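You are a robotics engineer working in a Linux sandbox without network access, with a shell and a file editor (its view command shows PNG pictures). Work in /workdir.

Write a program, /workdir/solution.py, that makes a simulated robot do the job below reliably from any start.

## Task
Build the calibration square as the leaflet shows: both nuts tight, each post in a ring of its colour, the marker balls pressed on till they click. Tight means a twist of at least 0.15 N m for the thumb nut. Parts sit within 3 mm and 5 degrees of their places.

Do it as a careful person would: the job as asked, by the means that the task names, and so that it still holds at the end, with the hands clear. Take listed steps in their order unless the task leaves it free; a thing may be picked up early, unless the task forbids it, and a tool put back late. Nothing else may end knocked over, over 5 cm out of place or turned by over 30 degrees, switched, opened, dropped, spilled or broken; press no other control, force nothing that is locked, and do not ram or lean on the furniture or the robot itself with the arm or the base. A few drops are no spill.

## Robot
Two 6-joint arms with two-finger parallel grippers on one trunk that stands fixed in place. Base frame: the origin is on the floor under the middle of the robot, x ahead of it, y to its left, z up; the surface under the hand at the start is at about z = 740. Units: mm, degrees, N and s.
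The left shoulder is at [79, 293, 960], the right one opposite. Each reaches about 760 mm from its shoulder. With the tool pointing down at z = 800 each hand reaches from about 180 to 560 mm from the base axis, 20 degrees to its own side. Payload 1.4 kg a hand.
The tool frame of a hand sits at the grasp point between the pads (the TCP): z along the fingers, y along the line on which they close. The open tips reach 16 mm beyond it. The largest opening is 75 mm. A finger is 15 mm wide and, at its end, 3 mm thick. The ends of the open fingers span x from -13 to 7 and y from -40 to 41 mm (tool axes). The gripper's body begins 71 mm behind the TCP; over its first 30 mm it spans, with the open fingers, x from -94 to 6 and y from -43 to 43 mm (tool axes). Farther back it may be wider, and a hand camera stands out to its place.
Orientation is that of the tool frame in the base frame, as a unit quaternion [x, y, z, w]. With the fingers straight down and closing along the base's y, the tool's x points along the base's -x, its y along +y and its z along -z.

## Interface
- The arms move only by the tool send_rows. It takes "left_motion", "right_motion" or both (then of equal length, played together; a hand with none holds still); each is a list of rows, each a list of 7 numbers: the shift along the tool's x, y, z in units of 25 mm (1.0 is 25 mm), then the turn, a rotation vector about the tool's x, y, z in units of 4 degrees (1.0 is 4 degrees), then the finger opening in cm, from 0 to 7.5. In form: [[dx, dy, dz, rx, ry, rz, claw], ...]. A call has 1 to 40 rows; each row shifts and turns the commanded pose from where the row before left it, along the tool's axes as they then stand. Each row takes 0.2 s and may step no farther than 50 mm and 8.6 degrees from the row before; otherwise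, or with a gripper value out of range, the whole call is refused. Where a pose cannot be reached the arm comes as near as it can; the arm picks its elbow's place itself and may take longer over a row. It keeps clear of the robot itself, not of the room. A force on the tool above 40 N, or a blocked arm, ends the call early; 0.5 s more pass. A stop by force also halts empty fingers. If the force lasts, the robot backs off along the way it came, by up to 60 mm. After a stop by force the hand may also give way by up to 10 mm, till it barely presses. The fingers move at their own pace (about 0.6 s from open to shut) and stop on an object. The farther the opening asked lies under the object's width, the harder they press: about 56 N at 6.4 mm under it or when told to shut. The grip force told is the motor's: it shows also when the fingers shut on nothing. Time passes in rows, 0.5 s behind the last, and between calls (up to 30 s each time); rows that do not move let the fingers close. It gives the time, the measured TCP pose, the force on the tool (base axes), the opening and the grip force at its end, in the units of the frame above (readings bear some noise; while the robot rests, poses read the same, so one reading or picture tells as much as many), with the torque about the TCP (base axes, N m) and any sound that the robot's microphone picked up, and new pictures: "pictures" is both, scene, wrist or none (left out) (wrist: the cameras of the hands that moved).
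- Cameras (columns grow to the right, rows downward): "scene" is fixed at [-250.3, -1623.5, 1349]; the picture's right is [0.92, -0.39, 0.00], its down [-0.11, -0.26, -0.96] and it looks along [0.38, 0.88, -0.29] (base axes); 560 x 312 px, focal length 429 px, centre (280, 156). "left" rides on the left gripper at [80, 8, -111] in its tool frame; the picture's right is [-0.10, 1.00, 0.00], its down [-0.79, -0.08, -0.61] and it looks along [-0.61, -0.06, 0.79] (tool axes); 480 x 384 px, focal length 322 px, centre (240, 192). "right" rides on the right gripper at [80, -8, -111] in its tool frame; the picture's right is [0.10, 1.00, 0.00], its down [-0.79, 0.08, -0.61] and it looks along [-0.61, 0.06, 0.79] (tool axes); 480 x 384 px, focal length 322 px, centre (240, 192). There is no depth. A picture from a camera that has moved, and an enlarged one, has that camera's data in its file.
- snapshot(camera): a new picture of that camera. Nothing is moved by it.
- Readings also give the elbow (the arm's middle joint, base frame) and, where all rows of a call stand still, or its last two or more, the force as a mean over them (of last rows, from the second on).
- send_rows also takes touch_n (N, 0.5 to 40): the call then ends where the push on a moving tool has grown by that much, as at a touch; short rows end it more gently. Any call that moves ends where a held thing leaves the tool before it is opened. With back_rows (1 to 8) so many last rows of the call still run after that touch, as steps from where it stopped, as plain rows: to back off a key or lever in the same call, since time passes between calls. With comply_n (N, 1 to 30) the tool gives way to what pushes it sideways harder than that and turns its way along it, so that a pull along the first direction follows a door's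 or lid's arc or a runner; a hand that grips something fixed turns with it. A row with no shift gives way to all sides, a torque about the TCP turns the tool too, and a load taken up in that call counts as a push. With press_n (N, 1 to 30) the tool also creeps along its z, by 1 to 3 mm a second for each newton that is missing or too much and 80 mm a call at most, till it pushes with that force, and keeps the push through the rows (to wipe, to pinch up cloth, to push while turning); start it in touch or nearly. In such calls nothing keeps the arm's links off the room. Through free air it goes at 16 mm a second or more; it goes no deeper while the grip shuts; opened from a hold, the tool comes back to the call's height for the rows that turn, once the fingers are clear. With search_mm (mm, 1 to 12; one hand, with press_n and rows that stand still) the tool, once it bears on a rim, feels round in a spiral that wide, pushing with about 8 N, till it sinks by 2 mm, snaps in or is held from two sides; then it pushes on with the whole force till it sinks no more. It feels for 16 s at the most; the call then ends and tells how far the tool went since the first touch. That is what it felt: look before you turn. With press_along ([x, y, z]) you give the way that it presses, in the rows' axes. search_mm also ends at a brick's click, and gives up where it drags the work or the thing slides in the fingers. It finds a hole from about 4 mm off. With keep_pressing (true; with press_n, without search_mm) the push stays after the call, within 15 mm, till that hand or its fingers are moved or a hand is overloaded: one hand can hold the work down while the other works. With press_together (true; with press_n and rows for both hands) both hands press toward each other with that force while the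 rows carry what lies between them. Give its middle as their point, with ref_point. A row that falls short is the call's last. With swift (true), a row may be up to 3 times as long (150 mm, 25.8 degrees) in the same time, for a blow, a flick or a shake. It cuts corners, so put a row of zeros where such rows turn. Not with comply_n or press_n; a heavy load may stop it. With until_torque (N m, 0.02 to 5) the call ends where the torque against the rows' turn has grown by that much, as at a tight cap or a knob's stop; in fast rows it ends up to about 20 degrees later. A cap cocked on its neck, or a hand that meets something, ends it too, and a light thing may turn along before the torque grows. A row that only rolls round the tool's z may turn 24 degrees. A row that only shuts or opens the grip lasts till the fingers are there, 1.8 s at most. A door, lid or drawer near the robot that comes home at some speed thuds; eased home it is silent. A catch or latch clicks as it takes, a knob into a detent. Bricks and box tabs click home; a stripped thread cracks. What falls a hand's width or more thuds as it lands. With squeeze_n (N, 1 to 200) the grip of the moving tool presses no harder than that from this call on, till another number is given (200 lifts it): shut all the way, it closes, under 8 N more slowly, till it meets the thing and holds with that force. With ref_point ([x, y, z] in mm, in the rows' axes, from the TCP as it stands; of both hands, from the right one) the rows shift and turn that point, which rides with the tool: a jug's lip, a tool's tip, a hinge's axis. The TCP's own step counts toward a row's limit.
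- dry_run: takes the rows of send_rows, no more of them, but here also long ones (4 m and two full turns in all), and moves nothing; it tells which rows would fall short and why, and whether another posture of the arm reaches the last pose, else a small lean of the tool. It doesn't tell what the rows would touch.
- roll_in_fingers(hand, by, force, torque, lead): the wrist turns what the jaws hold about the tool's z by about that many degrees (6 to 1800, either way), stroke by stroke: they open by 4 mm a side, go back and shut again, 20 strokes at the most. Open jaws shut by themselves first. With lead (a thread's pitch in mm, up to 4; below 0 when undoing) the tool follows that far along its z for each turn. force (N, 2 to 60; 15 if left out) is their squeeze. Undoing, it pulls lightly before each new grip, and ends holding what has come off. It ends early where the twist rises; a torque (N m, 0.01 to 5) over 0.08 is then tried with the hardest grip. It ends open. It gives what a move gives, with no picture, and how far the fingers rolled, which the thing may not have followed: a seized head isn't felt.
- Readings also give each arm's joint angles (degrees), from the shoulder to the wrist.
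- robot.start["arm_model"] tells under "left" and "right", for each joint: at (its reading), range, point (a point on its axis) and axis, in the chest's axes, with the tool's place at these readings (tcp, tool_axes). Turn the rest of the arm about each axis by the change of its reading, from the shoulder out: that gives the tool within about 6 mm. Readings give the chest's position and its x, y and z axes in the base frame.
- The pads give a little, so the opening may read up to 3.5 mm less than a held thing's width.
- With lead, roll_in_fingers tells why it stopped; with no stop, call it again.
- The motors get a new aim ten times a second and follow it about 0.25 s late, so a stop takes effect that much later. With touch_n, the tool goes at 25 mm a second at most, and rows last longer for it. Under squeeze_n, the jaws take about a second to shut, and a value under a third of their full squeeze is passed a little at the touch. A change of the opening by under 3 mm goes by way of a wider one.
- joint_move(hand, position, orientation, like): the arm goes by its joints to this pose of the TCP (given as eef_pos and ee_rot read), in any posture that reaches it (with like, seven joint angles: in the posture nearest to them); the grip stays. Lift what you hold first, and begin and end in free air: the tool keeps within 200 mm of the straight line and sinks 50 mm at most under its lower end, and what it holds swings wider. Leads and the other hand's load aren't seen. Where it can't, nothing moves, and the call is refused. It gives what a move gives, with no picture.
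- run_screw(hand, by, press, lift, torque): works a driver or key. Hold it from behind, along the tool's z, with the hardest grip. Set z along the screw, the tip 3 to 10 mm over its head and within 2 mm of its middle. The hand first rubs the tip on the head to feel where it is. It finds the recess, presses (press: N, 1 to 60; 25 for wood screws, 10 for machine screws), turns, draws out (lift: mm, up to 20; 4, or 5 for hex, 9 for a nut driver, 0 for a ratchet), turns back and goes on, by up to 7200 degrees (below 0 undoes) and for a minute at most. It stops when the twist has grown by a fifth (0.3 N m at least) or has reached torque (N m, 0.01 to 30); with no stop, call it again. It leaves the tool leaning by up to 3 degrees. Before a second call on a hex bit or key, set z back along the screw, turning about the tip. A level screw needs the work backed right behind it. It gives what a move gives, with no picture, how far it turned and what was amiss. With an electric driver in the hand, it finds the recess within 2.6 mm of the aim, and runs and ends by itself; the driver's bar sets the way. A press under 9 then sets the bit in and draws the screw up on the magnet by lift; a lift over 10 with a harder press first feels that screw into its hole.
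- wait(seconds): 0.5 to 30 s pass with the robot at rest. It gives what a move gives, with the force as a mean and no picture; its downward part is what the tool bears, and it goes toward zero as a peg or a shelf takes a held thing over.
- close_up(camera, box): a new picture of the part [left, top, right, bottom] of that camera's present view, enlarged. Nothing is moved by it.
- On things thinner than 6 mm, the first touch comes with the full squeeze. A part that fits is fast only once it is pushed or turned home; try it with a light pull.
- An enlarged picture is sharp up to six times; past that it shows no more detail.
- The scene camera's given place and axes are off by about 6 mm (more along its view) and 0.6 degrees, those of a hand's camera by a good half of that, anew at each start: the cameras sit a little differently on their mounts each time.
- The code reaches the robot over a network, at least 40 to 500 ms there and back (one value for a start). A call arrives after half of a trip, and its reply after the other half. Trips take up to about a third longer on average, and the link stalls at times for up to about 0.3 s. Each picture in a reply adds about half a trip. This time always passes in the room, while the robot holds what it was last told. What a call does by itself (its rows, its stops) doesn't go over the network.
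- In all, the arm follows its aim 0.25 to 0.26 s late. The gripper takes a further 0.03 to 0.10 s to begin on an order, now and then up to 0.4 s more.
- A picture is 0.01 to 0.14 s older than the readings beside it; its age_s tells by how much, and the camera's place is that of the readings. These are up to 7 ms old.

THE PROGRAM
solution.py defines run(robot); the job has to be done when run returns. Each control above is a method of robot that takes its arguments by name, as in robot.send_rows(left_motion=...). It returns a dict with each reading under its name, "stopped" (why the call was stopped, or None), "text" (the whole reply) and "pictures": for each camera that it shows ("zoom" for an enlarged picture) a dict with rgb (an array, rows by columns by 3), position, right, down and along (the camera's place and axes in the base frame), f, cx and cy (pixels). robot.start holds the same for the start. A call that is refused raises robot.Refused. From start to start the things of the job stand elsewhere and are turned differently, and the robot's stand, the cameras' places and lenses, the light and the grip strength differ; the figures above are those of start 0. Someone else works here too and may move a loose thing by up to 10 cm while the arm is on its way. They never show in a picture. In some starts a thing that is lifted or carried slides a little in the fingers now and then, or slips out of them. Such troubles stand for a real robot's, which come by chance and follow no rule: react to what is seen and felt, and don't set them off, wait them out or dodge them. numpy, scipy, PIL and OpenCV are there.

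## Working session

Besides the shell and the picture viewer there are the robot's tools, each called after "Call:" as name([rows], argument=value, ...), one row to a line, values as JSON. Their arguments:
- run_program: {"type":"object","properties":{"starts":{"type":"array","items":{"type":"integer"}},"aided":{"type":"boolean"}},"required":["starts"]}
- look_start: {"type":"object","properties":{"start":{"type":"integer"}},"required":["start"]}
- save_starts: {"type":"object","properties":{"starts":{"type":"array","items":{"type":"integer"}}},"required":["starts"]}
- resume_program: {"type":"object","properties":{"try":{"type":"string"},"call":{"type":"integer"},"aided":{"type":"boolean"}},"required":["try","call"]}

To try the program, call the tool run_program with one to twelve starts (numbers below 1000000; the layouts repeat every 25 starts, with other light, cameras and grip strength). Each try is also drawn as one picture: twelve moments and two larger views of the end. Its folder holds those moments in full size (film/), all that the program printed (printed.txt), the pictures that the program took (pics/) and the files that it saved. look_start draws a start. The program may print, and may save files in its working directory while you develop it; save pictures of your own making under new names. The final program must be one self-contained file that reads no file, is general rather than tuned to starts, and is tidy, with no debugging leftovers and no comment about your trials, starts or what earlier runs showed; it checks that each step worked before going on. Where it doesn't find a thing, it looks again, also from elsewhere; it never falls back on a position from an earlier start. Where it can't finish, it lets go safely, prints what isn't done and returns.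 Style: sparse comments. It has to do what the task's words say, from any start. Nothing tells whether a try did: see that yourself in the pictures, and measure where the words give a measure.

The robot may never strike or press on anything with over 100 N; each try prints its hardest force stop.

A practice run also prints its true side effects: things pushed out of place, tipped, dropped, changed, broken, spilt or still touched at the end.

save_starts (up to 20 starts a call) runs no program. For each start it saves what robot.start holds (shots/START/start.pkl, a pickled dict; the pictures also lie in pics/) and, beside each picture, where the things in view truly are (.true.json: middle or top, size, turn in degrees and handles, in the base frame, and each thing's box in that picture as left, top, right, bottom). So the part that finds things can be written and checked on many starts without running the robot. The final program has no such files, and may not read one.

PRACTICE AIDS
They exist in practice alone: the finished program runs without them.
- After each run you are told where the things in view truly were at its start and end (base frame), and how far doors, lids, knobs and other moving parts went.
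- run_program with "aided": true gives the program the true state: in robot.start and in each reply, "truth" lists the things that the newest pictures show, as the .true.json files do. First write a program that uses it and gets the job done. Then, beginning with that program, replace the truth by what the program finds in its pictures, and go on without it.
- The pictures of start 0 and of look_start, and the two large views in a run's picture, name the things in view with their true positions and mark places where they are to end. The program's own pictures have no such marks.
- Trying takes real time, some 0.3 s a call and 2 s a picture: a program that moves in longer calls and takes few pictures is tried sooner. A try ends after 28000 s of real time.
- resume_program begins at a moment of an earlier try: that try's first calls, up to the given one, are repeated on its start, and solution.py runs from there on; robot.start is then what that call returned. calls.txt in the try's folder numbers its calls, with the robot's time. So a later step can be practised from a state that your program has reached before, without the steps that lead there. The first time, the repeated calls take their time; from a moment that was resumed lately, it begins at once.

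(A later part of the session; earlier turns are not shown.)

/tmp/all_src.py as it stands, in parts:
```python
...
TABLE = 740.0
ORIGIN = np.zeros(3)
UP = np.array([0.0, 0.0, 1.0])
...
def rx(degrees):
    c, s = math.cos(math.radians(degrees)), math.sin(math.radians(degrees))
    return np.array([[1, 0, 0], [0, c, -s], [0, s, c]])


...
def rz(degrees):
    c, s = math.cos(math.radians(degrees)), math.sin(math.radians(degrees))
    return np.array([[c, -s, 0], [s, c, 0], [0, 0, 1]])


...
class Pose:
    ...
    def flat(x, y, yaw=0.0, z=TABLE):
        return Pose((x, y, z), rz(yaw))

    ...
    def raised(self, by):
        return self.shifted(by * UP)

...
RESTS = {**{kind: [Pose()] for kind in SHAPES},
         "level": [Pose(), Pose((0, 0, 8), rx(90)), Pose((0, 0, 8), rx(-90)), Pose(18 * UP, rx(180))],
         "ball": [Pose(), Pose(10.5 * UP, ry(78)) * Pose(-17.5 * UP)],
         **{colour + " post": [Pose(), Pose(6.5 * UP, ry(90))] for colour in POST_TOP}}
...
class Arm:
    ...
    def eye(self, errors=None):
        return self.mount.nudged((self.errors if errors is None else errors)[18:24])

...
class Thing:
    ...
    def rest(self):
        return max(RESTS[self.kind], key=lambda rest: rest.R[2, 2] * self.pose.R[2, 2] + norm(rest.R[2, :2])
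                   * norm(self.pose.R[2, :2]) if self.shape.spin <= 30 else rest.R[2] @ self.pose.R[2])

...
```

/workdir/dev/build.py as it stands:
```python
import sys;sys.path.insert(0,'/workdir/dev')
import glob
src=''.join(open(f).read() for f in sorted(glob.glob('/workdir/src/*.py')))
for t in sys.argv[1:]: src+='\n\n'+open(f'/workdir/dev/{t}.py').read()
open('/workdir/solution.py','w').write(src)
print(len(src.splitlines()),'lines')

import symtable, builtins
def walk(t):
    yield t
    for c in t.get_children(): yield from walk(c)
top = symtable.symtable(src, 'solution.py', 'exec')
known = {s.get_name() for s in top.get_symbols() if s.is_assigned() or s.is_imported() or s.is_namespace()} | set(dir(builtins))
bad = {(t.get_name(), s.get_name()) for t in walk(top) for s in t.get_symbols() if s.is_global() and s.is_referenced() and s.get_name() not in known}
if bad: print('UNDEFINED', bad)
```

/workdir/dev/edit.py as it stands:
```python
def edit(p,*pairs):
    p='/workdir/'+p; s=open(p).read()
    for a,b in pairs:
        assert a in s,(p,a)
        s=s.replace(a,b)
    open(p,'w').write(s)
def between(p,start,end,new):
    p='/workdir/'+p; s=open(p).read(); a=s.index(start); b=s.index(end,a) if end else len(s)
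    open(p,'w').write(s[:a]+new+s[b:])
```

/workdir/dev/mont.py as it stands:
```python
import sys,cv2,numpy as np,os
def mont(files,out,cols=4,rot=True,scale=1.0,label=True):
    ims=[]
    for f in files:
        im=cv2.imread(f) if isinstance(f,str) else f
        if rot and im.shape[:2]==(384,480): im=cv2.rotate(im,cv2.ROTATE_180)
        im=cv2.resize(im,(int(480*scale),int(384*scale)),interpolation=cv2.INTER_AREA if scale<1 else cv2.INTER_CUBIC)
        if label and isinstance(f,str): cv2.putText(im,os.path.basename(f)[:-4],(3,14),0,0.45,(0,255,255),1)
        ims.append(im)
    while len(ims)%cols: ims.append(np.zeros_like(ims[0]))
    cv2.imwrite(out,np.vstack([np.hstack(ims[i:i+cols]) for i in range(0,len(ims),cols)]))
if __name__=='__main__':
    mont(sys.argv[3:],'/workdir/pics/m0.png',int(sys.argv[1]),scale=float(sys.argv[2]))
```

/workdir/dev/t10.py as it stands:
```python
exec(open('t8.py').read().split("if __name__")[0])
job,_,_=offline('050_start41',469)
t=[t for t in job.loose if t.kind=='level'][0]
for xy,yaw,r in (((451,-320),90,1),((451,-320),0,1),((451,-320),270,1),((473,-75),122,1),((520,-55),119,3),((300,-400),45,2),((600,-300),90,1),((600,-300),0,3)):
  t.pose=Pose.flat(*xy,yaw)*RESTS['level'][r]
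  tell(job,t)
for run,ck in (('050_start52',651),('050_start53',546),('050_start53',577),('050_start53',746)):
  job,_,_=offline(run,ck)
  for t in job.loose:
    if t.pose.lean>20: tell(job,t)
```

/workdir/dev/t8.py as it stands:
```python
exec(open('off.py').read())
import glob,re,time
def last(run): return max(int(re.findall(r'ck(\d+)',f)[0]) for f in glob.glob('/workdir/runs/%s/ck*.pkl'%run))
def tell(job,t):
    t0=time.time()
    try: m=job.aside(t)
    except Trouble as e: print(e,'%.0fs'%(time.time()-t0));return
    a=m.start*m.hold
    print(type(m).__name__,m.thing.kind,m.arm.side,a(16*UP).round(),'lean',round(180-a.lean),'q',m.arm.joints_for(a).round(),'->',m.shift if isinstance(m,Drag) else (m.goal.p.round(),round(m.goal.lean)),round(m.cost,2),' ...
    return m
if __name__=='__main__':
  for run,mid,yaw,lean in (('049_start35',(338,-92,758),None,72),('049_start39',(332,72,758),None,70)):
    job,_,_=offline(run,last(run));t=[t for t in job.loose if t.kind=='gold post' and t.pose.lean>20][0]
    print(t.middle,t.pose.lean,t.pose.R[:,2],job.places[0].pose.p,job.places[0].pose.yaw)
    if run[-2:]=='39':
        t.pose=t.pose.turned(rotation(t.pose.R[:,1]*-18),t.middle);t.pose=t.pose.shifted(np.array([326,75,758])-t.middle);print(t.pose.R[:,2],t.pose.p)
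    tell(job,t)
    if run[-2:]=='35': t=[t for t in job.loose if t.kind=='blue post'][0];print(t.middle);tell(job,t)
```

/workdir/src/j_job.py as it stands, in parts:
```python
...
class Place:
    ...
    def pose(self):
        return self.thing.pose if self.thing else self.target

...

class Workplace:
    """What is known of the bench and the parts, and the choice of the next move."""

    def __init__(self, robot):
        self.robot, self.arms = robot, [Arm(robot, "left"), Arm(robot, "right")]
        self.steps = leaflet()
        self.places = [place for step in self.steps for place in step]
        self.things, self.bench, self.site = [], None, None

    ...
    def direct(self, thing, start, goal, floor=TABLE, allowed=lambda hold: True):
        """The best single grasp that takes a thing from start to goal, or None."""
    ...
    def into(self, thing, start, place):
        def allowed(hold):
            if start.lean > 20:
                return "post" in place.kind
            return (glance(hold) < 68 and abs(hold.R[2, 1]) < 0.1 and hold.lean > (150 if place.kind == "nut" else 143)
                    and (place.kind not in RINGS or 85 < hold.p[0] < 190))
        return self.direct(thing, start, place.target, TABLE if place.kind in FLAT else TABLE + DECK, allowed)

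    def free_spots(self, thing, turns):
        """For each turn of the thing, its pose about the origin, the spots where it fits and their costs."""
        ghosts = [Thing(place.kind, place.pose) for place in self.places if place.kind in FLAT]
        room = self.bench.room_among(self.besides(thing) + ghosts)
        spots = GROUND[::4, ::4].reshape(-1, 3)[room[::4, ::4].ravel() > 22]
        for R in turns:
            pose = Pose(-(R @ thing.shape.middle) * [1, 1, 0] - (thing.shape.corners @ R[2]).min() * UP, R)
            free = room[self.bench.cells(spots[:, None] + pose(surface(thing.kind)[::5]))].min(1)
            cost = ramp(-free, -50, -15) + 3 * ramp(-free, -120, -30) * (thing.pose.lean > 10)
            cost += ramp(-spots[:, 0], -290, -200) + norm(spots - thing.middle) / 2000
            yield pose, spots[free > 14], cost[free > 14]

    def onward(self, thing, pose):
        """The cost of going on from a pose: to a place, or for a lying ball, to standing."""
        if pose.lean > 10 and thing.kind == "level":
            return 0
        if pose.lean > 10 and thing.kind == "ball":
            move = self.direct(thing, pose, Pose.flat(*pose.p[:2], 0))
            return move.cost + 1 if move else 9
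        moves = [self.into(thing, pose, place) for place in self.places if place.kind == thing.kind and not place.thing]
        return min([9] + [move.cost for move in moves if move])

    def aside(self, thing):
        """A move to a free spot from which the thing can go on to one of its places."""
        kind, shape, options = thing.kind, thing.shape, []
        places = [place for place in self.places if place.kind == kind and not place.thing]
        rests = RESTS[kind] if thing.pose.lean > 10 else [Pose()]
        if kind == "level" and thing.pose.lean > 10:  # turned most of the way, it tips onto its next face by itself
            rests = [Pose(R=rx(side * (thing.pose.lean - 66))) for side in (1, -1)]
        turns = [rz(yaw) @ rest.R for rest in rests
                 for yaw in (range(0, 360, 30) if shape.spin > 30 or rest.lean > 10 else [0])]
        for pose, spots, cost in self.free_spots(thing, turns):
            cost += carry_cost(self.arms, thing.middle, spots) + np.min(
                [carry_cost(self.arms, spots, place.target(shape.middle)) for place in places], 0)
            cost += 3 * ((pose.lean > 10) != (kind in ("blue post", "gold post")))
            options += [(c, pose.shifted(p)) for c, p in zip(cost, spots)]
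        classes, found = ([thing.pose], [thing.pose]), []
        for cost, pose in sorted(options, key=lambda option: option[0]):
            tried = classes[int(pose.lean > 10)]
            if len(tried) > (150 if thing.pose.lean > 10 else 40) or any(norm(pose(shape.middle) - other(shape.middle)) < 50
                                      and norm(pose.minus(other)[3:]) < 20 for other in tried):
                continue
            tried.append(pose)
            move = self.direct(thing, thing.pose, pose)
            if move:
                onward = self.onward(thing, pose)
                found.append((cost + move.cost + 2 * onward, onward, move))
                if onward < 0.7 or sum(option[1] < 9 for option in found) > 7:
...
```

```bash
cd /workdir/dev; python - <<'E'
from edit import edit, between
edit('src/j_job.py',
("""        \"\"\"The cost of going on from a pose: to a place, or for a lying ball, to standing.\"\"\"
        if pose.lean > 10 and thing.kind == "level":
            return 0
        if pose.lean > 10 and thing.kind == "ball":
            move = self.direct(thing, pose, Pose.flat(*pose.p[:2], 0))
            return move.cost + 1 if move else 9
        moves = [self.into(thing, pose, place) for place in self.places if place.kind == thing.kind and not place.thing]
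""","""        \"\"\"The cost of going on from a pose: to a place, or for a lying ball or level, toward standing.\"\"\"
        if pose.lean < 10 or "post" in thing.kind:
            moves = [self.into(thing, pose, place) for place in self.places
                     if place.kind == thing.kind and not place.thing]
        elif pose.lean < thing.pose.lean - 45:
            return 0
        else:
            moves = [self.direct(thing, pose, on_the_bench(thing, rz(pose.yaw + yaw) @ R, pose(thing.shape.middle)))
                     for R in righted(thing) for yaw in (0, 180)]
"""),
("""        rests = RESTS[kind] if thing.pose.lean > 10 else [Pose()]
        if kind == "level" and thing.pose.lean > 10:  # turned most of the way, it tips onto its next face by itself
            rests = [Pose(R=rx(side * (thing.pose.lean - 66))) for side in (1, -1)]
        turns = [rz(yaw) @ rest.R for rest in rests
                 for yaw in (range(0, 360, 30) if shape.spin > 30 or rest.lean > 10 else [0])]
""","""        lying = thing.pose.lean > 10
        turns = [rz(yaw) @ R for R in righted(thing) + [thing.rest.R] * lying
                 for yaw in (range(0, 360, 30) if shape.spin > 30 or R[2, 2] < 0.9 else [0])]
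"""),
("""            cost += 3 * ((pose.lean > 10) != (kind in ("blue post", "gold post")))
""","""            cost += 3 * ((pose.lean > thing.pose.lean - 45) != (kind in ("blue post", "gold post")))
"""),
("tried = classes[int(pose.lean > 10)]","tried = classes[int(pose.lean > thing.pose.lean - 45)]"),
("(150 if thing.pose.lean > 10 else 40)","(120 if lying else 40)"),
("""            pose = Pose(-(R @ thing.shape.middle) * [1, 1, 0] - (thing.shape.corners @ R[2]).min() * UP, R)
""","""            pose = on_the_bench(thing, R, ORIGIN).raised(-TABLE)
"""),
("""class Workplace:""","""def on_the_bench(thing, R, spot):
    return Pose((spot - R @ thing.shape.middle) * [1, 1, 0] + (TABLE - (thing.shape.corners @ R[2]).min()) * UP, R)


def righted(thing):
    \"\"\"How to turn a thing to stand it up. A fallen level, turned most of the way, tips on by itself.\"\"\"
    if thing.kind == "level" and thing.pose.lean > 10:
        return [rx(side * (thing.pose.lean - 66)) for side in (1, -1)]
    return [np.eye(3)]


class Workplace:"""))
E
sed -i 's/^  tell(job,t)$/  m=tell(job,t); m and m.goal and print("   onward",job.onward(t,m.goal))/; s/if t.pose.lean>20: tell(job,t)/if t.pose.lean>20: m=tell(job,t); m and m.goal and print("   onward",job.onward(t,m.goal))/; s/,(.050_start53.,577)//' t10.py; python t10.py
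```

```text
Traceback (most recent call last):
  File "/workdir/dev/t10.py", line 6, in <module>
    m=tell(job,t); m and m.goal and print("   onward",job.onward(t,m.goal))
  File "<string>", line 6, in tell
  File "/tmp/all_src.py", line 1679, in aside
    turns = [rz(yaw) @ R for R in righted(thing) + [thing.rest.R] * lying
                                                   ~~~~~~~~~~~~~~~^~~~~~~
TypeError: can't multiply sequence by non-int of type 'numpy.bool'
```

```bash
cd /workdir/dev; python - <<'E'
from edit import edit
edit('src/j_job.py',("lying = thing.pose.lean > 10\n","lying = bool(thing.pose.lean > 10)\n"))
E
python t10.py
```

```text
Move level right [ 460. -320.  742.] lean 6 q [-2. 57. 73. 56.  0. -3.] -> (array([ 480., -329.,  748.]), 90) 2.17 23s
   onward 2.773881522810042
Move level right [ 451. -333.  744.] lean 24 q [  -9.   43.   99.   43.  -23. -101.] -> (array([537.,  22., 743.]), 24) 3.95 7s
   onward 0
Move level right [ 438. -320.  746.] lean 45 q [ -4.  28. 147. -40.  -3.  -4.] -> (array([ 478., -317.,  743.]), 24) 2.95 0s
   onward 0
Move level right [482. -70. 742.] lean 6 q [29. 63. 59. 52. -1. -4.] -> (array([ 480., -329.,  748.]), 90) 2.18 27s
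   onward 2.773881522810042
Move level right [523. -53. 744.] lean 30 q [29. 50. 88. 12. -1. -1.] -> (array([533.,  24., 755.]), 114) 3.28 6s
   onward 0
Move level right [ 294. -394.  742.] lean 6 q [-26.  31. 124.  32.  -1.  18.] -> (array([ 449., -360.,  748.]), 90) 2.1 29s
   onward 3.3223545097790304
Move level right [ 611. -300.  743.] lean 18 q [ 0. 68. 49. 45.  0. -1.] -> (array([ 480., -329.,  748.]), 90) 2.5 28s
   onward 2.773881522810042
Drag level right [ 631. -318.  755.] lean 20 q [-7. 59. 69. 32. -2. 93.] -> [-50.23  29.     0.  ] 1.45 25s
Move red post right [ 536. -150.  742.] lean 6 q [18. 69. 47. 55. -0. -4.] -> (array([ 360., -480.,  746.]), 90) 0.8 42s
   onward 2.1724076768503386
Move blue post right [ 418. -154.  742.] lean 6 q [20. 53. 80. 50. -1. 18.] -> (array([ 360., -488.,  746.]), 90) 0.63 8s
   onward 2.1568121302860797
Move red post right [ 433. -197.  742.] lean 6 q [ 20.  52.  82.  49.   3. -22.] -> (array([ 360., -480.,  746.]), 90) 0.59 30s
   onward 2.1724076768503386
Move red post right [ 481. -105.  743.] lean 18 q [ 22.  57.  70.  53. -20. -88.] -> (array([400., 140., 746.]), 90) 1.49 67s
   onward 2.286566950352039
Move gold post left [379. -67. 742.] lean 6 q [-49.  63.  58.  50.   1.   4.] -> (array([460., 160., 746.]), 90) 0.34 8s
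   onward 2.0529986954554897
Move ball left [ 466. -134.  745.] lean 36 q [-51.  62.  66.  16. -15. -19.] -> (array([300., 140., 740.]), 0) 2.13 1s
   onward 0.006731580841778377
Move ball left [ 466. -134.  745.] lean 36 q [-51.  62.  66.  16. -15. -19.] -> (array([300., 140., 740.]), 0) 2.13 1s
   onward 0.006751629203520827
Move red post right [ 257. -330.  743.] lean 18 q [-11.  37. 119.  44.  -3.   3.] -> (array([ 290., -363.,  746.]), 90) 0.74 55s
   onward 2.756393329371503
```

```bash
cd /workdir; cat dev/final.py src/z_run.txt; python dev/final.py /tmp/final.py; wc /tmp/final.py; python -m pyflakes /tmp/final.py 2>&1 | head; awk 'length>120' /tmp/final.py | wc -l; awk 'length>125' /tmp/final.py | cut -c1-170; grep -n "note\|show(\|checkpoint\|extras\|traceback\|print" /tmp/final.py
```

```text
"""Builds the program without its development calls: python final.py [target]"""
import ast, glob, re, sys
text = ''.join(open(f).read().rstrip('\n') + '\n' for f in sorted(glob.glob('/workdir/src/*.py')))
text = re.sub(r'.*# dev\n', '', text).replace('# final: ', '')
def dev(node):
    if isinstance(node, ast.Expr):
        return isinstance(node.value, ast.Call) and getattr(node.value.func, 'id', '') in ('note', 'show', 'checkpoint', 'print')
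    return isinstance(node, (ast.If, ast.For)) and not node.orelse and all(map(dev, node.body))
drop = {i for node in ast.walk(ast.parse(text)) if dev(node) for i in range(node.lineno, node.end_lineno + 1)}
text = ''.join(line for i, line in enumerate(text.splitlines(True), 1) if i not in drop)
text = text.replace('import pickle\n', '') + open('/workdir/src/z_run.txt').read()
compile(text, 'solution', 'exec')
open(sys.argv[1] if len(sys.argv) > 1 else '/workdir/solution.py', 'w').write(text)
print(text.count('\n'), 'lines')


def run(robot):
    job, built = Job(robot), False
    try:
        built = job.build()
    except Exception as error:
        print("Stopped by an error:", repr(error))
    job.finish()
    print("The square is built." if built else "Not done: " + (", ".join(job.undone()) or "the last check") + ".")
2415 lines
  2415  14387 118203 /tmp/final.py
python3.13: No module named pyflakes
9
SEATED = {**SHADED, **{colour + " post": Shape(post_shape(colour).solids + [Backdrop(11.2, SOCKET - 0.2, SOCKET, colour)], spin=0)
            for rest, at in [(rest, at) for rest in RESTS[kind] for at in self.spots(pixel, rest(anchor)[2], shape.spin == 0)]:
        p + t * lean - drop * UP for p in (feet[1], feet[-2]) for t in range(0, 400, 20) for drop in range(10, int(0.87 * t), 10)]
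2413:        print("Stopped by an error:", repr(error))
2415:    print("The square is built." if built else "Not done: " + (", ".join(job.undone()) or "the last check") + ".")
```

```bash
cd /workdir; cp -r src bak/src_0040; python dev/build.py rec note hooks t_c
```

```text
2565 lines
```

Call:
run_program(starts=[41,52,53,58,61,62,63,64])

```text
start 41: the program ran to its end; ended at 4045 s after 1170 calls; force stops 0; side effects: none; picture: runs/051_start41/film.png
truly, at the start (base frame, mm): corner piece middle [357.0, -109.0, 756.0], turned -157.0 degrees; long arm middle [557.0, -146.0, 750.0], turned 84.0 degrees; short arm middle [463.0, 74.0, 750.0], turned 1.0 degrees; spirit level middle [357.0, -16.0, 749.0], turned -16.0 degrees; spirit level middle [491.0, 159.0, 749.0], turned 48.0 degrees; tall gold post middle [462.0, -500.0, 786.0], turned -94.0 degrees; short red post middle [321.0, -204.0, 759.0], turned -36.0 degrees; medium blue post middle [414.0, -542.0, 775.0], turned -94.0 degrees; short red post middle [386.0, -230.0, 759.0], turned -21.0 degrees; medium blue post middle [465.0, -455.0, 775.0], turned -94.0 degrees; tall gold post middle [459.0, -545.0, 786.0], turned -94.0 degrees; thumb nut middle [448.0, -98.0, 747.0], turned 76.0 degrees; thumb nut middle [618.0, -66.0, 747.0], turned -10.0 degrees; marker ball middle [529.0, -489.0, 754.0], turned -5.0 degrees; marker ball middle [521.0, -391.0, 754.0], turned -31.0 degrees; marker ball middle [452.0, -233.0, 754.0], turned -57.0 degrees
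truly, at the end (base frame, mm): corner piece middle [293.0, -102.0, 756.0], turned -15.0 degrees; long arm middle [397.0, -159.0, 750.0], turned -15.0 degrees; short arm middle [288.0, -10.0, 750.0], turned 75.0 degrees; spirit level middle [296.0, 18.0, 762.0], turned 75.0 degrees; spirit level middle [401.0, -160.0, 762.0], turned 165.0 degrees; tall gold post middle [461.0, -500.0, 786.0], turned -94.0 degrees; short red post middle [321.0, -204.0, 760.0], turned -36.0 degrees; medium blue post middle [413.0, -542.0, 775.0], turned -94.0 degrees; short red post middle [386.0, -230.0, 759.0], turned -21.0 degrees; medium blue post middle [465.0, -455.0, 775.0], turned -94.0 degrees; tall gold post middle [324.0, -178.0, 761.0], turned 19.0 degrees; thumb nut middle [309.0, -135.0, 767.0], turned 89.0 degrees; thumb nut middle [272.0, -71.0, 767.0], turned -2.0 degrees; marker ball middle [529.0, -489.0, 754.0], turned -5.0 degrees; marker ball middle [521.0, -391.0, 754.0], turned -31.0 degrees; marker ball middle [452.0, -233.0, 754.0], turned -57.0 degrees
moves 12 aside 2 descents 20 | REGRIP [-0.5 -0.9 0.8 0.1 0.6 -0.4] 0.92 | TROUBLE: the nut does not go in | REGRIP [0.5 -0.9 -0.3 0.0 3.4 -0.0] 0.81 | HEARD thud | TROUBLE: the held thing left the tool | TROUBLE: the held thing left the tool | TROUBLE: no free way | TROUBLE: cannot find a gold post | TROUBLE: cannot find a gold post | TROUBLE: cannot find a gold post | TROUBLE: cannot find a gold post | TROUBLE: cannot find a gold post | TROUBLE: cannot find a gold post | TROUBLE: cannot find a gold post | TROUBLE: cannot find a gold post | TROUBLE: cannot find a gold post | TROUBLE: cannot find a gold post | TROUBLE: cannot find a gold post | RESULT False ['red post not in place', 'blue post not in place', 'red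 post not in place', 'blue post not in pl

start 52: the program ran to its end; ended at 4399 s after 2022 calls; force stops 0; side effects: none; picture: runs/051_start52/film.png
truly, at the start (base frame, mm): corner piece middle [384.0, -66.0, 756.0], turned -171.0 degrees; long arm middle [565.0, -157.0, 750.0], turned -77.0 degrees; short arm middle [420.0, 51.0, 750.0], turned -160.0 degrees; spirit level middle [556.0, 84.0, 749.0], turned -72.0 degrees; spirit level middle [457.0, 276.0, 749.0], turned 94.0 degrees; tall gold post middle [612.0, -400.0, 786.0], turned -88.0 degrees; short red post middle [609.0, -534.0, 759.0], turned 78.0 degrees; medium blue post middle [569.0, -446.0, 775.0], turned -88.0 degrees; short red post middle [473.0, -166.0, 759.0], turned -55.0 degrees; medium blue post middle [611.0, -355.0, 775.0], turned -88.0 degrees; tall gold post middle [614.0, -445.0, 786.0], turned -88.0 degrees; thumb nut middle [647.0, 228.0, 747.0], turned -35.0 degrees; thumb nut middle [645.0, 132.0, 747.0], turned -46.0 degrees; marker ball middle [359.0, -208.0, 754.0], turned 52.0 degrees; marker ball middle [542.0, -509.0, 754.0], turned -160.0 degrees; marker ball middle [482.0, -296.0, 754.0], turned 106.0 degrees
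truly, at the end (base frame, mm): corner piece middle [349.0, -73.0, 756.0], turned -1.0 degrees; long arm middle [464.0, -101.0, 750.0], turned 0.0 degrees; short arm middle [323.0, 16.0, 750.0], turned 89.0 degrees; spirit level middle [324.0, 45.0, 762.0], turned -91.0 degrees; spirit level middle [467.0, -100.0, 762.0], turned 180.0 degrees; tall gold post middle [321.0, -100.0, 789.0], turned -39.0 degrees; short red post middle [416.0, -101.0, 768.0], turned 50.0 degrees; medium blue post middle [322.0, -5.0, 777.0], turned -124.0 degrees; short red post middle [571.0, -101.0, 768.0], turned 8.0 degrees; medium blue post middle [521.0, -100.0, 777.0], turned -41.0 degrees; tall gold post middle [324.0, 95.0, 788.0], turned -31.0 degrees; thumb nut middle [322.0, -48.0, 767.0], turned -111.0 degrees; thumb nut middle [373.0, -101.0, 767.0], turned 178.0 degrees; marker ball middle [521.0, -100.0, 814.0], turned -44.0 degrees; marker ball middle [321.0, -100.0, 836.0], turned 6.0 degrees; marker ball middle [324.0, 95.0, 836.0], turned -99.0 degrees
0.0 0.2 0.0] 1.0 | take off blue post | TROUBLE: the ball does not go in | TROUBLE: the ball does not go in | TROUBLE: the ball does not go in | REGRIP [-0.1 -0.1 0.1 0.1 -0.6 -0.0] 0.91 | REGRIP [-0.0 -0.1 0.0 0.1 -0.1 -0.0] 0.93 | TROUBLE: the ball does not go in | TROUBLE: the ball does not go in | TROUBLE: the ball does not go in | TROUBLE: the ball does not go in | TROUBLE: the ball does not go in | REGRIP [-0.5 0.5 0.9 -0.0 -0.7 -0.0] 0.84 | TROUBLE: the red post is not where it should be | TROUBLE: the blue post is not where it should be | TROUBLE: the ball is not where it should be | TROUBLE: the blue post is not where it should be | TROUBLE: the ball does not go in | TROUBLE: the ball does not go in | TROUBLE: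 the ball does not go in | REGRIP [0.1 0.4 0.6 0.0 -1.0 -0.0] 0.92 | REGRIP [-0.0 -0.0 0.0 0.0 0.0 -0.0] 0.92 | REGRIP [-0.0 -0.1 -0.1 0.0 -0.2 -0.0] 0.92 | REGRIP [-0.0 -0.0 0.0 0.0 -0.0 -0.0] 0.92 | TROUBLE: the ball does not go in | TROUBLE: the blue post is not where it should be | take off blue post | TROUBLE: the blue post lies the other way round | RESULT True []

start 53: the program ran to its end; ended at 3496 s after 1002 calls; force stops 0; side effects: none; picture: runs/051_start53/film.png
truly, at the start (base frame, mm): corner piece middle [308.0, 61.0, 756.0], turned -170.0 degrees; long arm middle [436.0, 38.0, 750.0], turned -108.0 degrees; short arm middle [339.0, 224.0, 750.0], turned 4.0 degrees; spirit level middle [329.0, 278.0, 749.0], turned -14.0 degrees; spirit level middle [356.0, 363.0, 749.0], turned -163.0 degrees; tall gold post middle [526.0, -263.0, 786.0], turned -89.0 degrees; short red post middle [222.0, -136.0, 759.0], turned -112.0 degrees; medium blue post middle [482.0, -309.0, 775.0], turned -89.0 degrees; short red post middle [635.0, -344.0, 759.0], turned 61.0 degrees; medium blue post middle [525.0, -218.0, 775.0], turned -89.0 degrees; tall gold post middle [527.0, -308.0, 786.0], turned -89.0 degrees; thumb nut middle [220.0, 346.0, 747.0], turned -167.0 degrees; thumb nut middle [533.0, 159.0, 747.0], turned 14.0 degrees; marker ball middle [545.0, -104.0, 754.0], turned -56.0 degrees; marker ball middle [600.0, -253.0, 754.0], turned 138.0 degrees; marker ball middle [496.0, -143.0, 754.0], turned 41.0 degrees
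truly, at the end (base frame, mm): corner piece middle [304.0, -25.0, 756.0], turned -89.0 degrees; long arm middle [277.0, -141.0, 750.0], turned -90.0 degrees; short arm middle [392.0, 5.0, 750.0], turned 1.0 degrees; spirit level middle [329.0, 278.0, 749.0], turned -14.0 degrees; tall gold post middle [526.0, -263.0, 786.0], turned -89.0 degrees; short red post middle [222.0, -136.0, 759.0], turned -112.0 degrees; medium blue post middle [482.0, -309.0, 775.0], turned -89.0 degrees; short red post middle [635.0, -344.0, 759.0], turned 61.0 degrees; medium blue post middle [525.0, -218.0, 775.0], turned -89.0 degrees; tall gold post middle [527.0, -308.0, 786.0], turned -89.0 degrees; thumb nut middle [328.0, 3.0, 767.0], turned 20.0 degrees; thumb nut middle [277.0, -49.0, 767.0], turned -123.0 degrees; marker ball middle [545.0, -104.0, 754.0], turned -56.0 degrees; marker ball middle [600.0, -253.0, 754.0], turned 138.0 degrees; marker ball middle [496.0, -143.0, 754.0], turned 41.0 degrees; marker ball middle [409.0, -393.0, 754.0], turned -43.0 degrees
moves 7 aside 0 descents 5 | TROUBLE: the long arm is not where it should be | HEARD thud | TROUBLE: the held thing left the tool | TROUBLE: cannot find a level | TROUBLE: cannot find a level | TROUBLE: cannot find a level | TROUBLE: cannot find a level | TROUBLE: cannot find a level | TROUBLE: cannot find a level | TROUBLE: cannot find a level | TROUBLE: cannot find a level | TROUBLE: cannot find a level | TROUBLE: cannot find a level | TROUBLE: cannot find a level | TROUBLE: cannot find a level | RESULT False ['level not in place', 'level not in place', 'red post not in place', 'blue post not in place', '

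start 58: the program ran to its end; ended at 1814 s after 725 calls; force stops 0; side effects: none; picture: runs/051_start58/film.png
truly, at the start (base frame, mm): corner piece middle [563.0, 105.0, 756.0], turned -135.0 degrees; long arm middle [540.0, -100.0, 750.0], turned -90.0 degrees; short arm middle [306.0, 189.0, 750.0], turned -100.0 degrees; spirit level middle [402.0, -37.0, 749.0], turned 125.0 degrees; spirit level middle [396.0, 340.0, 749.0], turned 149.0 degrees; tall gold post middle [591.0, -340.0, 786.0], turned -92.0 degrees; short red post middle [419.0, -231.0, 759.0], turned 147.0 degrees; medium blue post middle [545.0, -384.0, 775.0], turned -92.0 degrees; short red post middle [444.0, 104.0, 759.0], turned 90.0 degrees; medium blue post middle [593.0, -295.0, 775.0], turned -92.0 degrees; tall gold post middle [590.0, -385.0, 786.0], turned -92.0 degrees; thumb nut middle [471.0, -188.0, 747.0], turned 25.0 degrees; thumb nut middle [374.0, 116.0, 747.0], turned -17.0 degrees; marker ball middle [276.0, -334.0, 754.0], turned -27.0 degrees; marker ball middle [352.0, -242.0, 754.0], turned 164.0 degrees; marker ball middle [400.0, -173.0, 754.0], turned -83.0 degrees
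truly, at the end (base frame, mm): corner piece middle [322.0, 11.0, 756.0], turned -90.0 degrees; long arm middle [293.0, -105.0, 750.0], turned -91.0 degrees; short arm middle [410.0, 39.0, 750.0], turned 0.0 degrees; spirit level middle [293.0, -109.0, 762.0], turned 89.0 degrees; spirit level middle [440.0, 40.0, 762.0], turned -180.0 degrees; tall gold post middle [490.0, 40.0, 788.0], turned -58.0 degrees; short red post middle [293.0, -56.0, 768.0], turned -172.0 degrees; medium blue post middle [292.0, -161.0, 777.0], turned 52.0 degrees; short red post middle [291.0, -211.0, 768.0], turned 108.0 degrees; medium blue post middle [389.0, 39.0, 777.0], turned -9.0 degrees; tall gold post middle [294.0, 39.0, 789.0], turned 30.0 degrees; thumb nut middle [294.0, -13.0, 767.0], turned 43.0 degrees; thumb nut middle [346.0, 39.0, 767.0], turned -86.0 degrees; marker ball middle [490.0, 40.0, 836.0], turned 55.0 degrees; marker ball middle [291.0, -211.0, 796.0], turned 171.0 degrees; marker ball middle [292.0, -161.0, 814.0], turned -73.0 degrees
moves 26 aside 2 descents 22 | TROUBLE: stopped in row 9 (left hand): the held thing left the tool; the commanded pose is now the measured on | TROUBLE: stopped in row 2 (left hand): the held thing left the tool; the commanded pose is now the measured on | TROUBLE: stopped in row 1 (left hand): the held thing left the tool; the commanded pose is now the measured on | REGRIP [0.3 0.1 1.5 -0.0 0.1 0.0] 0.96 | HEARD thud | TROUBLE: the held thing left the tool | TROUBLE: the held thing left the tool | TROUBLE: the red post lies the other way round | RESULT True []

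start 61: the program ran to its end; ended at 1783 s after 721 calls; force stops 0; side effects: none; picture: runs/051_start61/film.png
truly, at the start (base frame, mm): corner piece middle [494.0, 272.0, 756.0], turned 24.0 degrees; long arm middle [495.0, -133.0, 750.0], turned -3.0 degrees; short arm middle [499.0, 6.0, 750.0], turned 83.0 degrees; spirit level middle [300.0, -8.0, 749.0], turned 79.0 degrees; spirit level middle [632.0, 291.0, 749.0], turned -118.0 degrees; tall gold post middle [489.0, -382.0, 786.0], turned -99.0 degrees; short red post middle [269.0, -176.0, 759.0], turned 91.0 degrees; medium blue post middle [437.0, -420.0, 775.0], turned -99.0 degrees; short red post middle [644.0, 97.0, 759.0], turned 84.0 degrees; medium blue post middle [496.0, -338.0, 775.0], turned -99.0 degrees; tall gold post middle [481.0, -427.0, 786.0], turned -99.0 degrees; thumb nut middle [400.0, 0.0, 747.0], turned -142.0 degrees; thumb nut middle [417.0, 56.0, 747.0], turned 158.0 degrees; marker ball middle [556.0, -235.0, 754.0], turned 70.0 degrees; marker ball middle [700.0, -365.0, 754.0], turned 2.0 degrees; marker ball middle [340.0, -185.0, 754.0], turned 71.0 degrees
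truly, at the end (base frame, mm): corner piece middle [306.0, -53.0, 756.0], turned -30.0 degrees; long arm middle [392.0, -135.0, 750.0], turned -30.0 degrees; short arm middle [326.0, 37.0, 750.0], turned 59.0 degrees; spirit level middle [396.0, -137.0, 762.0], turned -30.0 degrees; tall gold post middle [268.0, -63.0, 789.0], turned -80.0 degrees; short red post middle [350.0, -110.0, 768.0], turned 88.0 degrees; medium blue post middle [316.0, 19.0, 777.0], turned -21.0 degrees; short red post middle [485.0, -189.0, 768.0], turned -168.0 degrees; medium blue post middle [441.0, -164.0, 777.0], turned -105.0 degrees; tall gold post middle [367.0, 105.0, 788.0], turned 67.0 degrees; thumb nut middle [294.0, -18.0, 767.0], turned -167.0 degrees; thumb nut middle [313.0, -89.0, 767.0], turned 104.0 degrees; marker ball middle [268.0, -63.0, 836.0], turned 11.0 degrees; marker ball middle [441.0, -164.0, 814.0], turned 65.0 degrees; marker ball middle [485.0, -189.0, 796.0], turned -87.0 degrees; marker ball middle [350.0, -110.0, 796.0], turned -145.0 degrees
moves 27 aside 5 descents 24 | REGRIP [-0.0 -0.2 3.7 -0.0 3.9 -0.2] 0.8 | TROUBLE: the held thing left the tool | TROUBLE: the held thing left the tool | TROUBLE: the held thing left the tool | TROUBLE: the red post lies the other way round | RESULT True []

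start 62: the program ran to its end; ended at 1604 s after 694 calls; force stops 0; side effects: none; picture: runs/051_start62/film.png
truly, at the start (base frame, mm): corner piece middle [268.0, -61.0, 756.0], turned 156.0 degrees; long arm middle [545.0, 129.0, 750.0], turned -70.0 degrees; short arm middle [438.0, 84.0, 750.0], turned 84.0 degrees; spirit level middle [317.0, 118.0, 749.0], turned -36.0 degrees; spirit level middle [592.0, 325.0, 749.0], turned -20.0 degrees; tall gold post middle [575.0, -307.0, 786.0], turned -98.0 degrees; short red post middle [429.0, -158.0, 759.0], turned -5.0 degrees; medium blue post middle [524.0, -345.0, 775.0], turned -98.0 degrees; short red post middle [538.0, -93.0, 759.0], turned 151.0 degrees; medium blue post middle [581.0, -262.0, 775.0], turned -98.0 degrees; tall gold post middle [568.0, -351.0, 786.0], turned -98.0 degrees; thumb nut middle [376.0, 312.0, 747.0], turned -65.0 degrees; thumb nut middle [434.0, 257.0, 747.0], turned -107.0 degrees; marker ball middle [366.0, -327.0, 754.0], turned 136.0 degrees; marker ball middle [308.0, 44.0, 754.0], turned -99.0 degrees; marker ball middle [564.0, -34.0, 754.0], turned 16.0 degrees
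truly, at the end (base frame, mm): corner piece middle [328.0, -46.0, 756.0], turned -91.0 degrees; long arm middle [299.0, -161.0, 750.0], turned -90.0 degrees; short arm middle [416.0, -20.0, 750.0], turned -1.0 degrees; spirit level middle [446.0, -20.0, 762.0], turned -1.0 degrees; spirit level middle [300.0, -165.0, 762.0], turned -90.0 degrees; tall gold post middle [495.0, -22.0, 788.0], turned -80.0 degrees; medium blue post middle [395.0, -20.0, 777.0], turned -112.0 degrees; medium blue post middle [299.0, -218.0, 777.0], turned 175.0 degrees; tall gold post middle [300.0, -17.0, 789.0], turned 143.0 degrees; thumb nut middle [352.0, -18.0, 767.0], turned -131.0 degrees; thumb nut middle [299.0, -70.0, 767.0], turned 159.0 degrees; marker ball middle [299.0, -113.0, 796.0], turned -171.0 degrees; marker ball middle [300.0, -17.0, 836.0], turned -104.0 degrees; marker ball middle [495.0, -22.0, 836.0], turned 21.0 degrees; marker ball middle [299.0, -218.0, 814.0], turned 170.0 degrees; marker ball middle [395.0, -20.0, 814.0], turned 14.0 degrees
moves 22 aside 1 descents 21 | TROUBLE: the held thing left the tool | REGRIP [-0.1 -0.2 1.9 -0.0 1.5 -0.0] 1.0 | TROUBLE: the held thing left the tool | REGRIP [0.0 -0.2 -0.2 0.0 -0.1 0.0] 0.9 | RESULT True []

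start 63: the program ran to its end; ended at 2545 s after 902 calls; force stops 0; side effects: none; picture: runs/051_start63/film.png
truly, at the start (base frame, mm): corner piece middle [277.0, -136.0, 756.0], turned -128.0 degrees; long arm middle [540.0, -71.0, 750.0], turned -75.0 degrees; short arm middle [475.0, 217.0, 750.0], turned -146.0 degrees; spirit level middle [455.0, -25.0, 749.0], turned -66.0 degrees; spirit level middle [416.0, 360.0, 749.0], turned 161.0 degrees; tall gold post middle [534.0, -316.0, 786.0], turned -88.0 degrees; short red post middle [434.0, -164.0, 759.0], turned 176.0 degrees; medium blue post middle [491.0, -362.0, 775.0], turned -88.0 degrees; short red post middle [419.0, -373.0, 767.0], turned 31.0 degrees; medium blue post middle [533.0, -271.0, 775.0], turned -88.0 degrees; tall gold post middle [536.0, -361.0, 786.0], turned -88.0 degrees; thumb nut middle [494.0, 337.0, 747.0], turned 54.0 degrees; thumb nut middle [235.0, 100.0, 747.0], turned 119.0 degrees; marker ball middle [607.0, -297.0, 754.0], turned -159.0 degrees; marker ball middle [399.0, 30.0, 754.0], turned -101.0 degrees; marker ball middle [456.0, -329.0, 762.0], turned -74.0 degrees
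truly, at the end (base frame, mm): corner piece middle [297.0, -37.0, 756.0], turned -16.0 degrees; long arm middle [401.0, -94.0, 750.0], turned -15.0 degrees; short arm middle [293.0, 56.0, 750.0], turned 75.0 degrees; spirit level middle [405.0, -95.0, 762.0], turned 165.0 degrees; spirit level middle [301.0, 84.0, 762.0], turned 76.0 degrees; tall gold post middle [314.0, 133.0, 788.0], turned -21.0 degrees; short red post middle [504.0, -122.0, 768.0], turned 64.0 degrees; medium blue post middle [456.0, -109.0, 777.0], turned -49.0 degrees; short red post middle [355.0, -81.0, 768.0], turned 58.0 degrees; medium blue post middle [288.0, 36.0, 777.0], turned -135.0 degrees; tall gold post middle [263.0, -56.0, 789.0], turned 58.0 degrees; thumb nut middle [277.0, -6.0, 767.0], turned -36.0 degrees; thumb nut middle [313.0, -70.0, 767.0], turned 75.0 degrees; marker ball middle [314.0, 133.0, 836.0], turned -94.0 degrees; marker ball middle [288.0, 36.0, 814.0], turned -101.0 degrees; marker ball middle [456.0, -109.0, 814.0], turned 23.0 degrees
moves 26 aside 3 descents 33 | REGRIP [-0.9 0.1 1.4 -0.0 0.1 -0.3] 0.96 | HEARD thud | TROUBLE: the held thing left the tool | TROUBLE: the held thing left the tool | TROUBLE: the held thing left the tool | TROUBLE: the red post lies the other way round | REGRIP [5.6 -0.1 -1.5 -0.0 10.7 -0.0] 0.9 | REGRIP [-0.5 0.8 0.4 0.0 0.4 0.0] 0.96 | TROUBLE: the red post does not go in | REGRIP [3.7 0.2 1.6 -0.0 9.1 -0.0] 0.87 | RESULT True []

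start 64: the program ran to its end; ended at 1954 s after 767 calls; force stops 0; side effects: none; picture: runs/051_start64/film.png
truly, at the start (base frame, mm): corner piece middle [334.0, 157.0, 756.0], turned 23.0 degrees; long arm middle [357.0, -21.0, 750.0], turned -6.0 degrees; short arm middle [288.0, 433.0, 750.0], turned 143.0 degrees; spirit level middle [508.0, 111.0, 749.0], turned 71.0 degrees; spirit level middle [248.0, 144.0, 749.0], turned 88.0 degrees; tall gold post middle [563.0, -208.0, 786.0], turned -95.0 degrees; medium blue post middle [515.0, -249.0, 775.0], turned -95.0 degrees; short red post middle [522.0, -367.0, 759.0], turned -96.0 degrees; medium blue post middle [567.0, -163.0, 775.0], turned -95.0 degrees; tall gold post middle [560.0, -253.0, 786.0], turned -95.0 degrees; thumb nut middle [566.0, 196.0, 747.0], turned -52.0 degrees; thumb nut middle [430.0, 148.0, 747.0], turned -31.0 degrees; marker ball middle [619.0, -329.0, 754.0], turned -58.0 degrees; marker ball middle [425.0, -307.0, 754.0], turned 104.0 degrees; marker ball middle [286.0, -246.0, 754.0], turned 167.0 degrees; blue data lead middle [298.0, -455.0, 743.0]
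truly, at the end (base frame, mm): corner piece middle [326.0, 82.0, 756.0], turned -45.0 degrees; long arm middle [387.0, -20.0, 750.0], turned -45.0 degrees; short arm middle [369.0, 164.0, 750.0], turned 44.0 degrees; spirit level middle [390.0, 185.0, 762.0], turned -135.0 degrees; spirit level middle [390.0, -22.0, 762.0], turned 135.0 degrees; tall gold post middle [286.0, 83.0, 789.0], turned -10.0 degrees; medium blue post middle [354.0, 150.0, 777.0], turned -37.0 degrees; short red post middle [353.0, 15.0, 768.0], turned -22.0 degrees; medium blue post middle [427.0, -60.0, 777.0], turned 79.0 degrees; tall gold post middle [426.0, 220.0, 788.0], turned -10.0 degrees; thumb nut middle [323.0, 46.0, 767.0], turned -110.0 degrees; thumb nut middle [323.0, 119.0, 767.0], turned -90.0 degrees; marker ball middle [427.0, -60.0, 814.0], turned -47.0 degrees; marker ball middle [426.0, 220.0, 836.0], turned -145.0 degrees; marker ball middle [353.0, 15.0, 796.0], turned -72.0 degrees; marker ball middle [462.0, -95.0, 796.0], turned 178.0 degrees
moves 27 aside 5 descents 27 | TROUBLE: stopped in row 10 (left hand): the held thing left the tool; the commanded pose is now the measured o | REGRIP [-0.1 0.0 0.4 0.0 -0.1 0.0] 1.0 | TROUBLE: the held thing left the tool | HEARD thud | TROUBLE: the held thing left the tool | TROUBLE: the red post lies the other way round | REGRIP [-0.1 0.0 0.9 -0.0 -0.6 -0.0] 0.93 | RESULT True []
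```

```bash
cd /workdir; ls runs/051_start41/film | tail -4; grep -n "LETFALL\|TROUBLE\|found" runs/051_start41/log.txt | head -12 | cut -c1-150;  grep -n "LETFALL\|TROUBLE\|found\|MOVE" runs/051_start53/log.txt | head -14 | cut -c1-150; python dev/mont.py 2 0.8 $(ls runs/051_start41/film/* | tail -2) $(ls runs/051_start53/film/* | tail -2)
```

```text
08_2646s.png
09_3094s.png
10_3617s.png
11_4045s.png
1: found 19
21:[v8] found red post [394.3 -231.1 740.0] -20.26 0.0 3
96: TROUBLE: the nut does not go in 
154: LETFALL level [330.6 -23.7 888.5]
155: TROUBLE: the held thing left the tool 
156: found level [395.5 -137.1 748.0] 171.79 90.0 5
173:[v40] found level [434.4 -3.7 740.0] 120.25 0.0 2
187:[ck590 1592s] LETFALL gold post [305.4 -139.0 870.8]
188: TROUBLE: the held thing left the tool 
189: TROUBLE: no free way 
190: TROUBLE: cannot find a gold post 
191: TROUBLE: cannot find a gold post 
1: found 19
3:[ck28 88s] MOVE corner piece left place [325.2 91.7 740.0] [270.0 0.0 740.0] 0.09 0.0
10:[v3][ck40 148s] MOVE long arm left place [476.9 172.3 740.0] [270.2 0.8 740.0] 0.11 0.0
11:[v4][v5] TROUBLE: the long arm is not where it should be 
12: found long arm [504.9 220.0 740.0] -109.11 0.0 2
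13:[ck52 189s] MOVE long arm left place [504.9 220.0 740.0] [270.2 0.8 740.0] 0.12 0.0
23:[v8][ck76 247s] MOVE short arm left place [218.2 215.7 740.0] [271.0 0.7 740.0] 0.06 0.0
34:[v11][ck102 306s] MOVE nut left place [527.9 157.5 740.0] [270.8 -51.6 765.5] 0.06 0.0
43:[v14][ck119 345s] MOVE nut left place [214.2 345.4 740.0] [323.4 1.5 765.5] 0.67 24.0
67:0.1,0.4,0.5(0.91) [ck386 965s] MOVE level left place [352.0 361.5 740.0] [415.7 3.6 753.0] 0.04 0.0
71: LETFALL level [338.6 467.3 872.6]
72: TROUBLE: the held thing left the tool 
73: TROUBLE: cannot find a level 
74: TROUBLE: cannot find a level 
```

View /workdir/pics/m0.png

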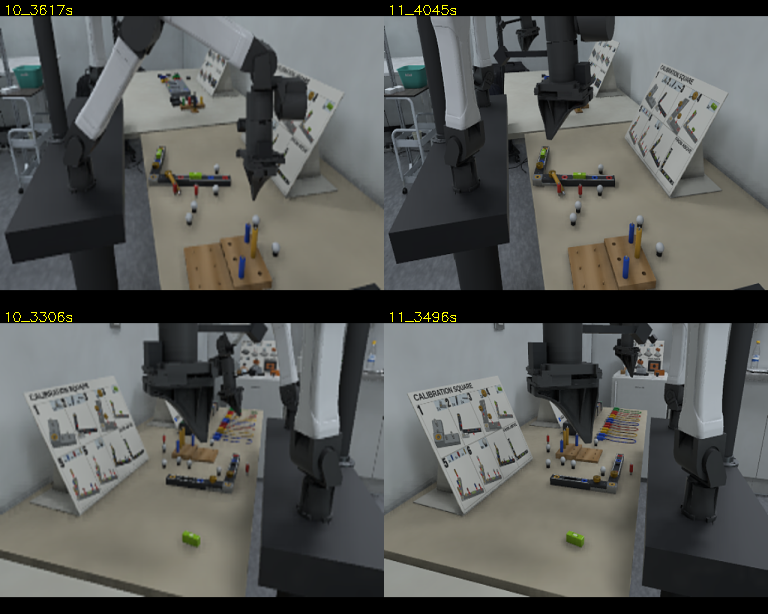

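```bash
cd /workdir; cat dev/rec.py dev/t9.py; grep -n "LETFALL\|TROUBLE\|found\|take off\|MOVE blue\|stub" runs/051_start52/log.txt | head -40 | cut -c1-150
```

```text
import pickle, os, time
class Recorder:
    def __init__(self, robot):
        self.robot, self.start, self.Refused, self.log = robot, robot.start, robot.Refused, []
        self.keep('start', {}, robot.start)
    def keep(self, name, args, r):
        r = dict(r); r.pop('arm_model', None)
        r['pictures'] = {k: {**p, 'rgb': None, 'sum': int(p['rgb'].astype(np.int64).sum())} for k, p in r.get('pictures', {}).items()}
        self.log.append((name, args, r))
    def __getattr__(self, name):
        def call(**args):
            r = getattr(self.robot, name)(**args); self.keep(name, args, r); return r
        return call
    def save(self): pickle.dump(self.log, open('log.pkl', 'wb'))
exec(open('t8.py').read().split('if __name__')[0])
job,_,_=offline('049_start43',468)
for n in (25,26,27,28):
    v,items=vload('049_start43',n);v.__class__=Look;v.decks=[];v.refresh=lambda:0
    T=[];spot(v,T,3,['level'])
    print(n,[(t.middle.round(),round(t.pose.lean),round(t.sightings[0][3],2)) for t in T])
    print('   ',[[(round(p.lean),round(f.support,2)) for p in poses for f in [measure([v],'level',p,3,loose=1.5)] if f] for poses in v.guesses('level')])
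t=min([t for t in job.loose if t.kind=='level'],key=lambda t:norm(t.middle[:2]-(492,234)))
t.pose=Pose(t.pose.p,rz(t.pose.yaw))*RESTS['level'][3]
for i in range(3):
    t0=time.time()
    job.things=[o for o in job.things if o.kind!='level' or o is t]
    m,place=job.next_move(job.steps[3]);a=m.start*m.hold;b=m.goal*m.hold
    print(m.arm.side,bool(place),round(m.start.lean),round(m.goal.lean),a(16*UP).round(),round(180-a.lean),round(180-b.lean),m.goal.p.round(),round(m.cost,2),m.width,'%.0fs'%(time.time()-t0));t.pose=m.goal
1: found 19
161: LETFALL red post [431.8 -119.6 870.5]
162: TROUBLE: the held thing left the tool 
163: found red post [497.6 -165.8 740.0] 3.07 0.0 2
185:[v38][ck567 1322s] MOVE blue post right place [601.7 -356.4 747.5] [509.8 -104.0 749.0] 0.83 24.0
189:[ck574 1341s] LETFALL blue post [528.6 -138.0 820.4]
190: TROUBLE: the held thing left the tool 
194: found blue post [449.8 -153.4 746.5] 91.77 90.0 2
195:[ck586 1367s] MOVE blue post right place [560.2 -448.1 747.5] [311.5 -6.2 749.0] 0.55 0.0
224:[v48][ck638 1481s] MOVE blue post right aside [449.8 -153.4 746.5] [360.0 -468.5 746.5] 0.51 6.0
226: stub 3.704711 False
227: TROUBLE: the blue post lies the other way round 
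228:[ck643 1505s] MOVE blue post right place [509.9 -152.4 746.5] [511.6 -102.8 749.0] 2.53 39.0
230: stub 3.8602974 True
268: take off blue post
272: found blue post [489.4 -77.4 746.5] 171.82 90.0 2
273:[ck707 1644s] MOVE blue post left place [489.4 -77.4 746.5] [511.1 -100.9 749.0] 3.21 39.0
275: stub 0.010674015 True
368: 2.3,2.0,11.2 TROUBLE: the ball does not go in 
410: 2.6,-1.0,11.4 TROUBLE: the ball does not go in 
452: 2.1,0.8,11.7 TROUBLE: the ball does not go in 
498: 3.5,2.2,11.3 TROUBLE: the ball does not go in 
541: 3.5,1.6,11.4 TROUBLE: the ball does not go in 
583: 0.3,0.1,11.2 TROUBLE: the ball does not go in 
625: 0.2,0.1,11.3 TROUBLE: the ball does not go in 
667: 1.0,0.1,11.6 TROUBLE: the ball does not go in 
678: TROUBLE: the red post is not where it should be 
701: TROUBLE: the blue post is not where it should be 
708:[v176][v177] TROUBLE: the ball is not where it should be 
709: found ball [491.7 -279.4 740.0] 10.0 0.0 3
716: TROUBLE: the blue post is not where it should be 
761: 5.7,-0.2,10.7 TROUBLE: the ball does not go in 
803: 5.3,2.9,11.8 TROUBLE: the ball does not go in 
845: 5.4,3.0,11.8 TROUBLE: the ball does not go in 
895: 3.6,1.8,11.7 TROUBLE: the ball does not go in 
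908: TROUBLE: the blue post is not where it should be 
923: take off blue post
927: found blue post [509.4 -107.6 768.8] -72.66 90.49 5
928:[ck1951 4157s] MOVE blue post right aside [509.4 -107.6 768.8] [380.0 -211.5 746.5] 3.8 19.31
930: stub 5.0493608 False
```

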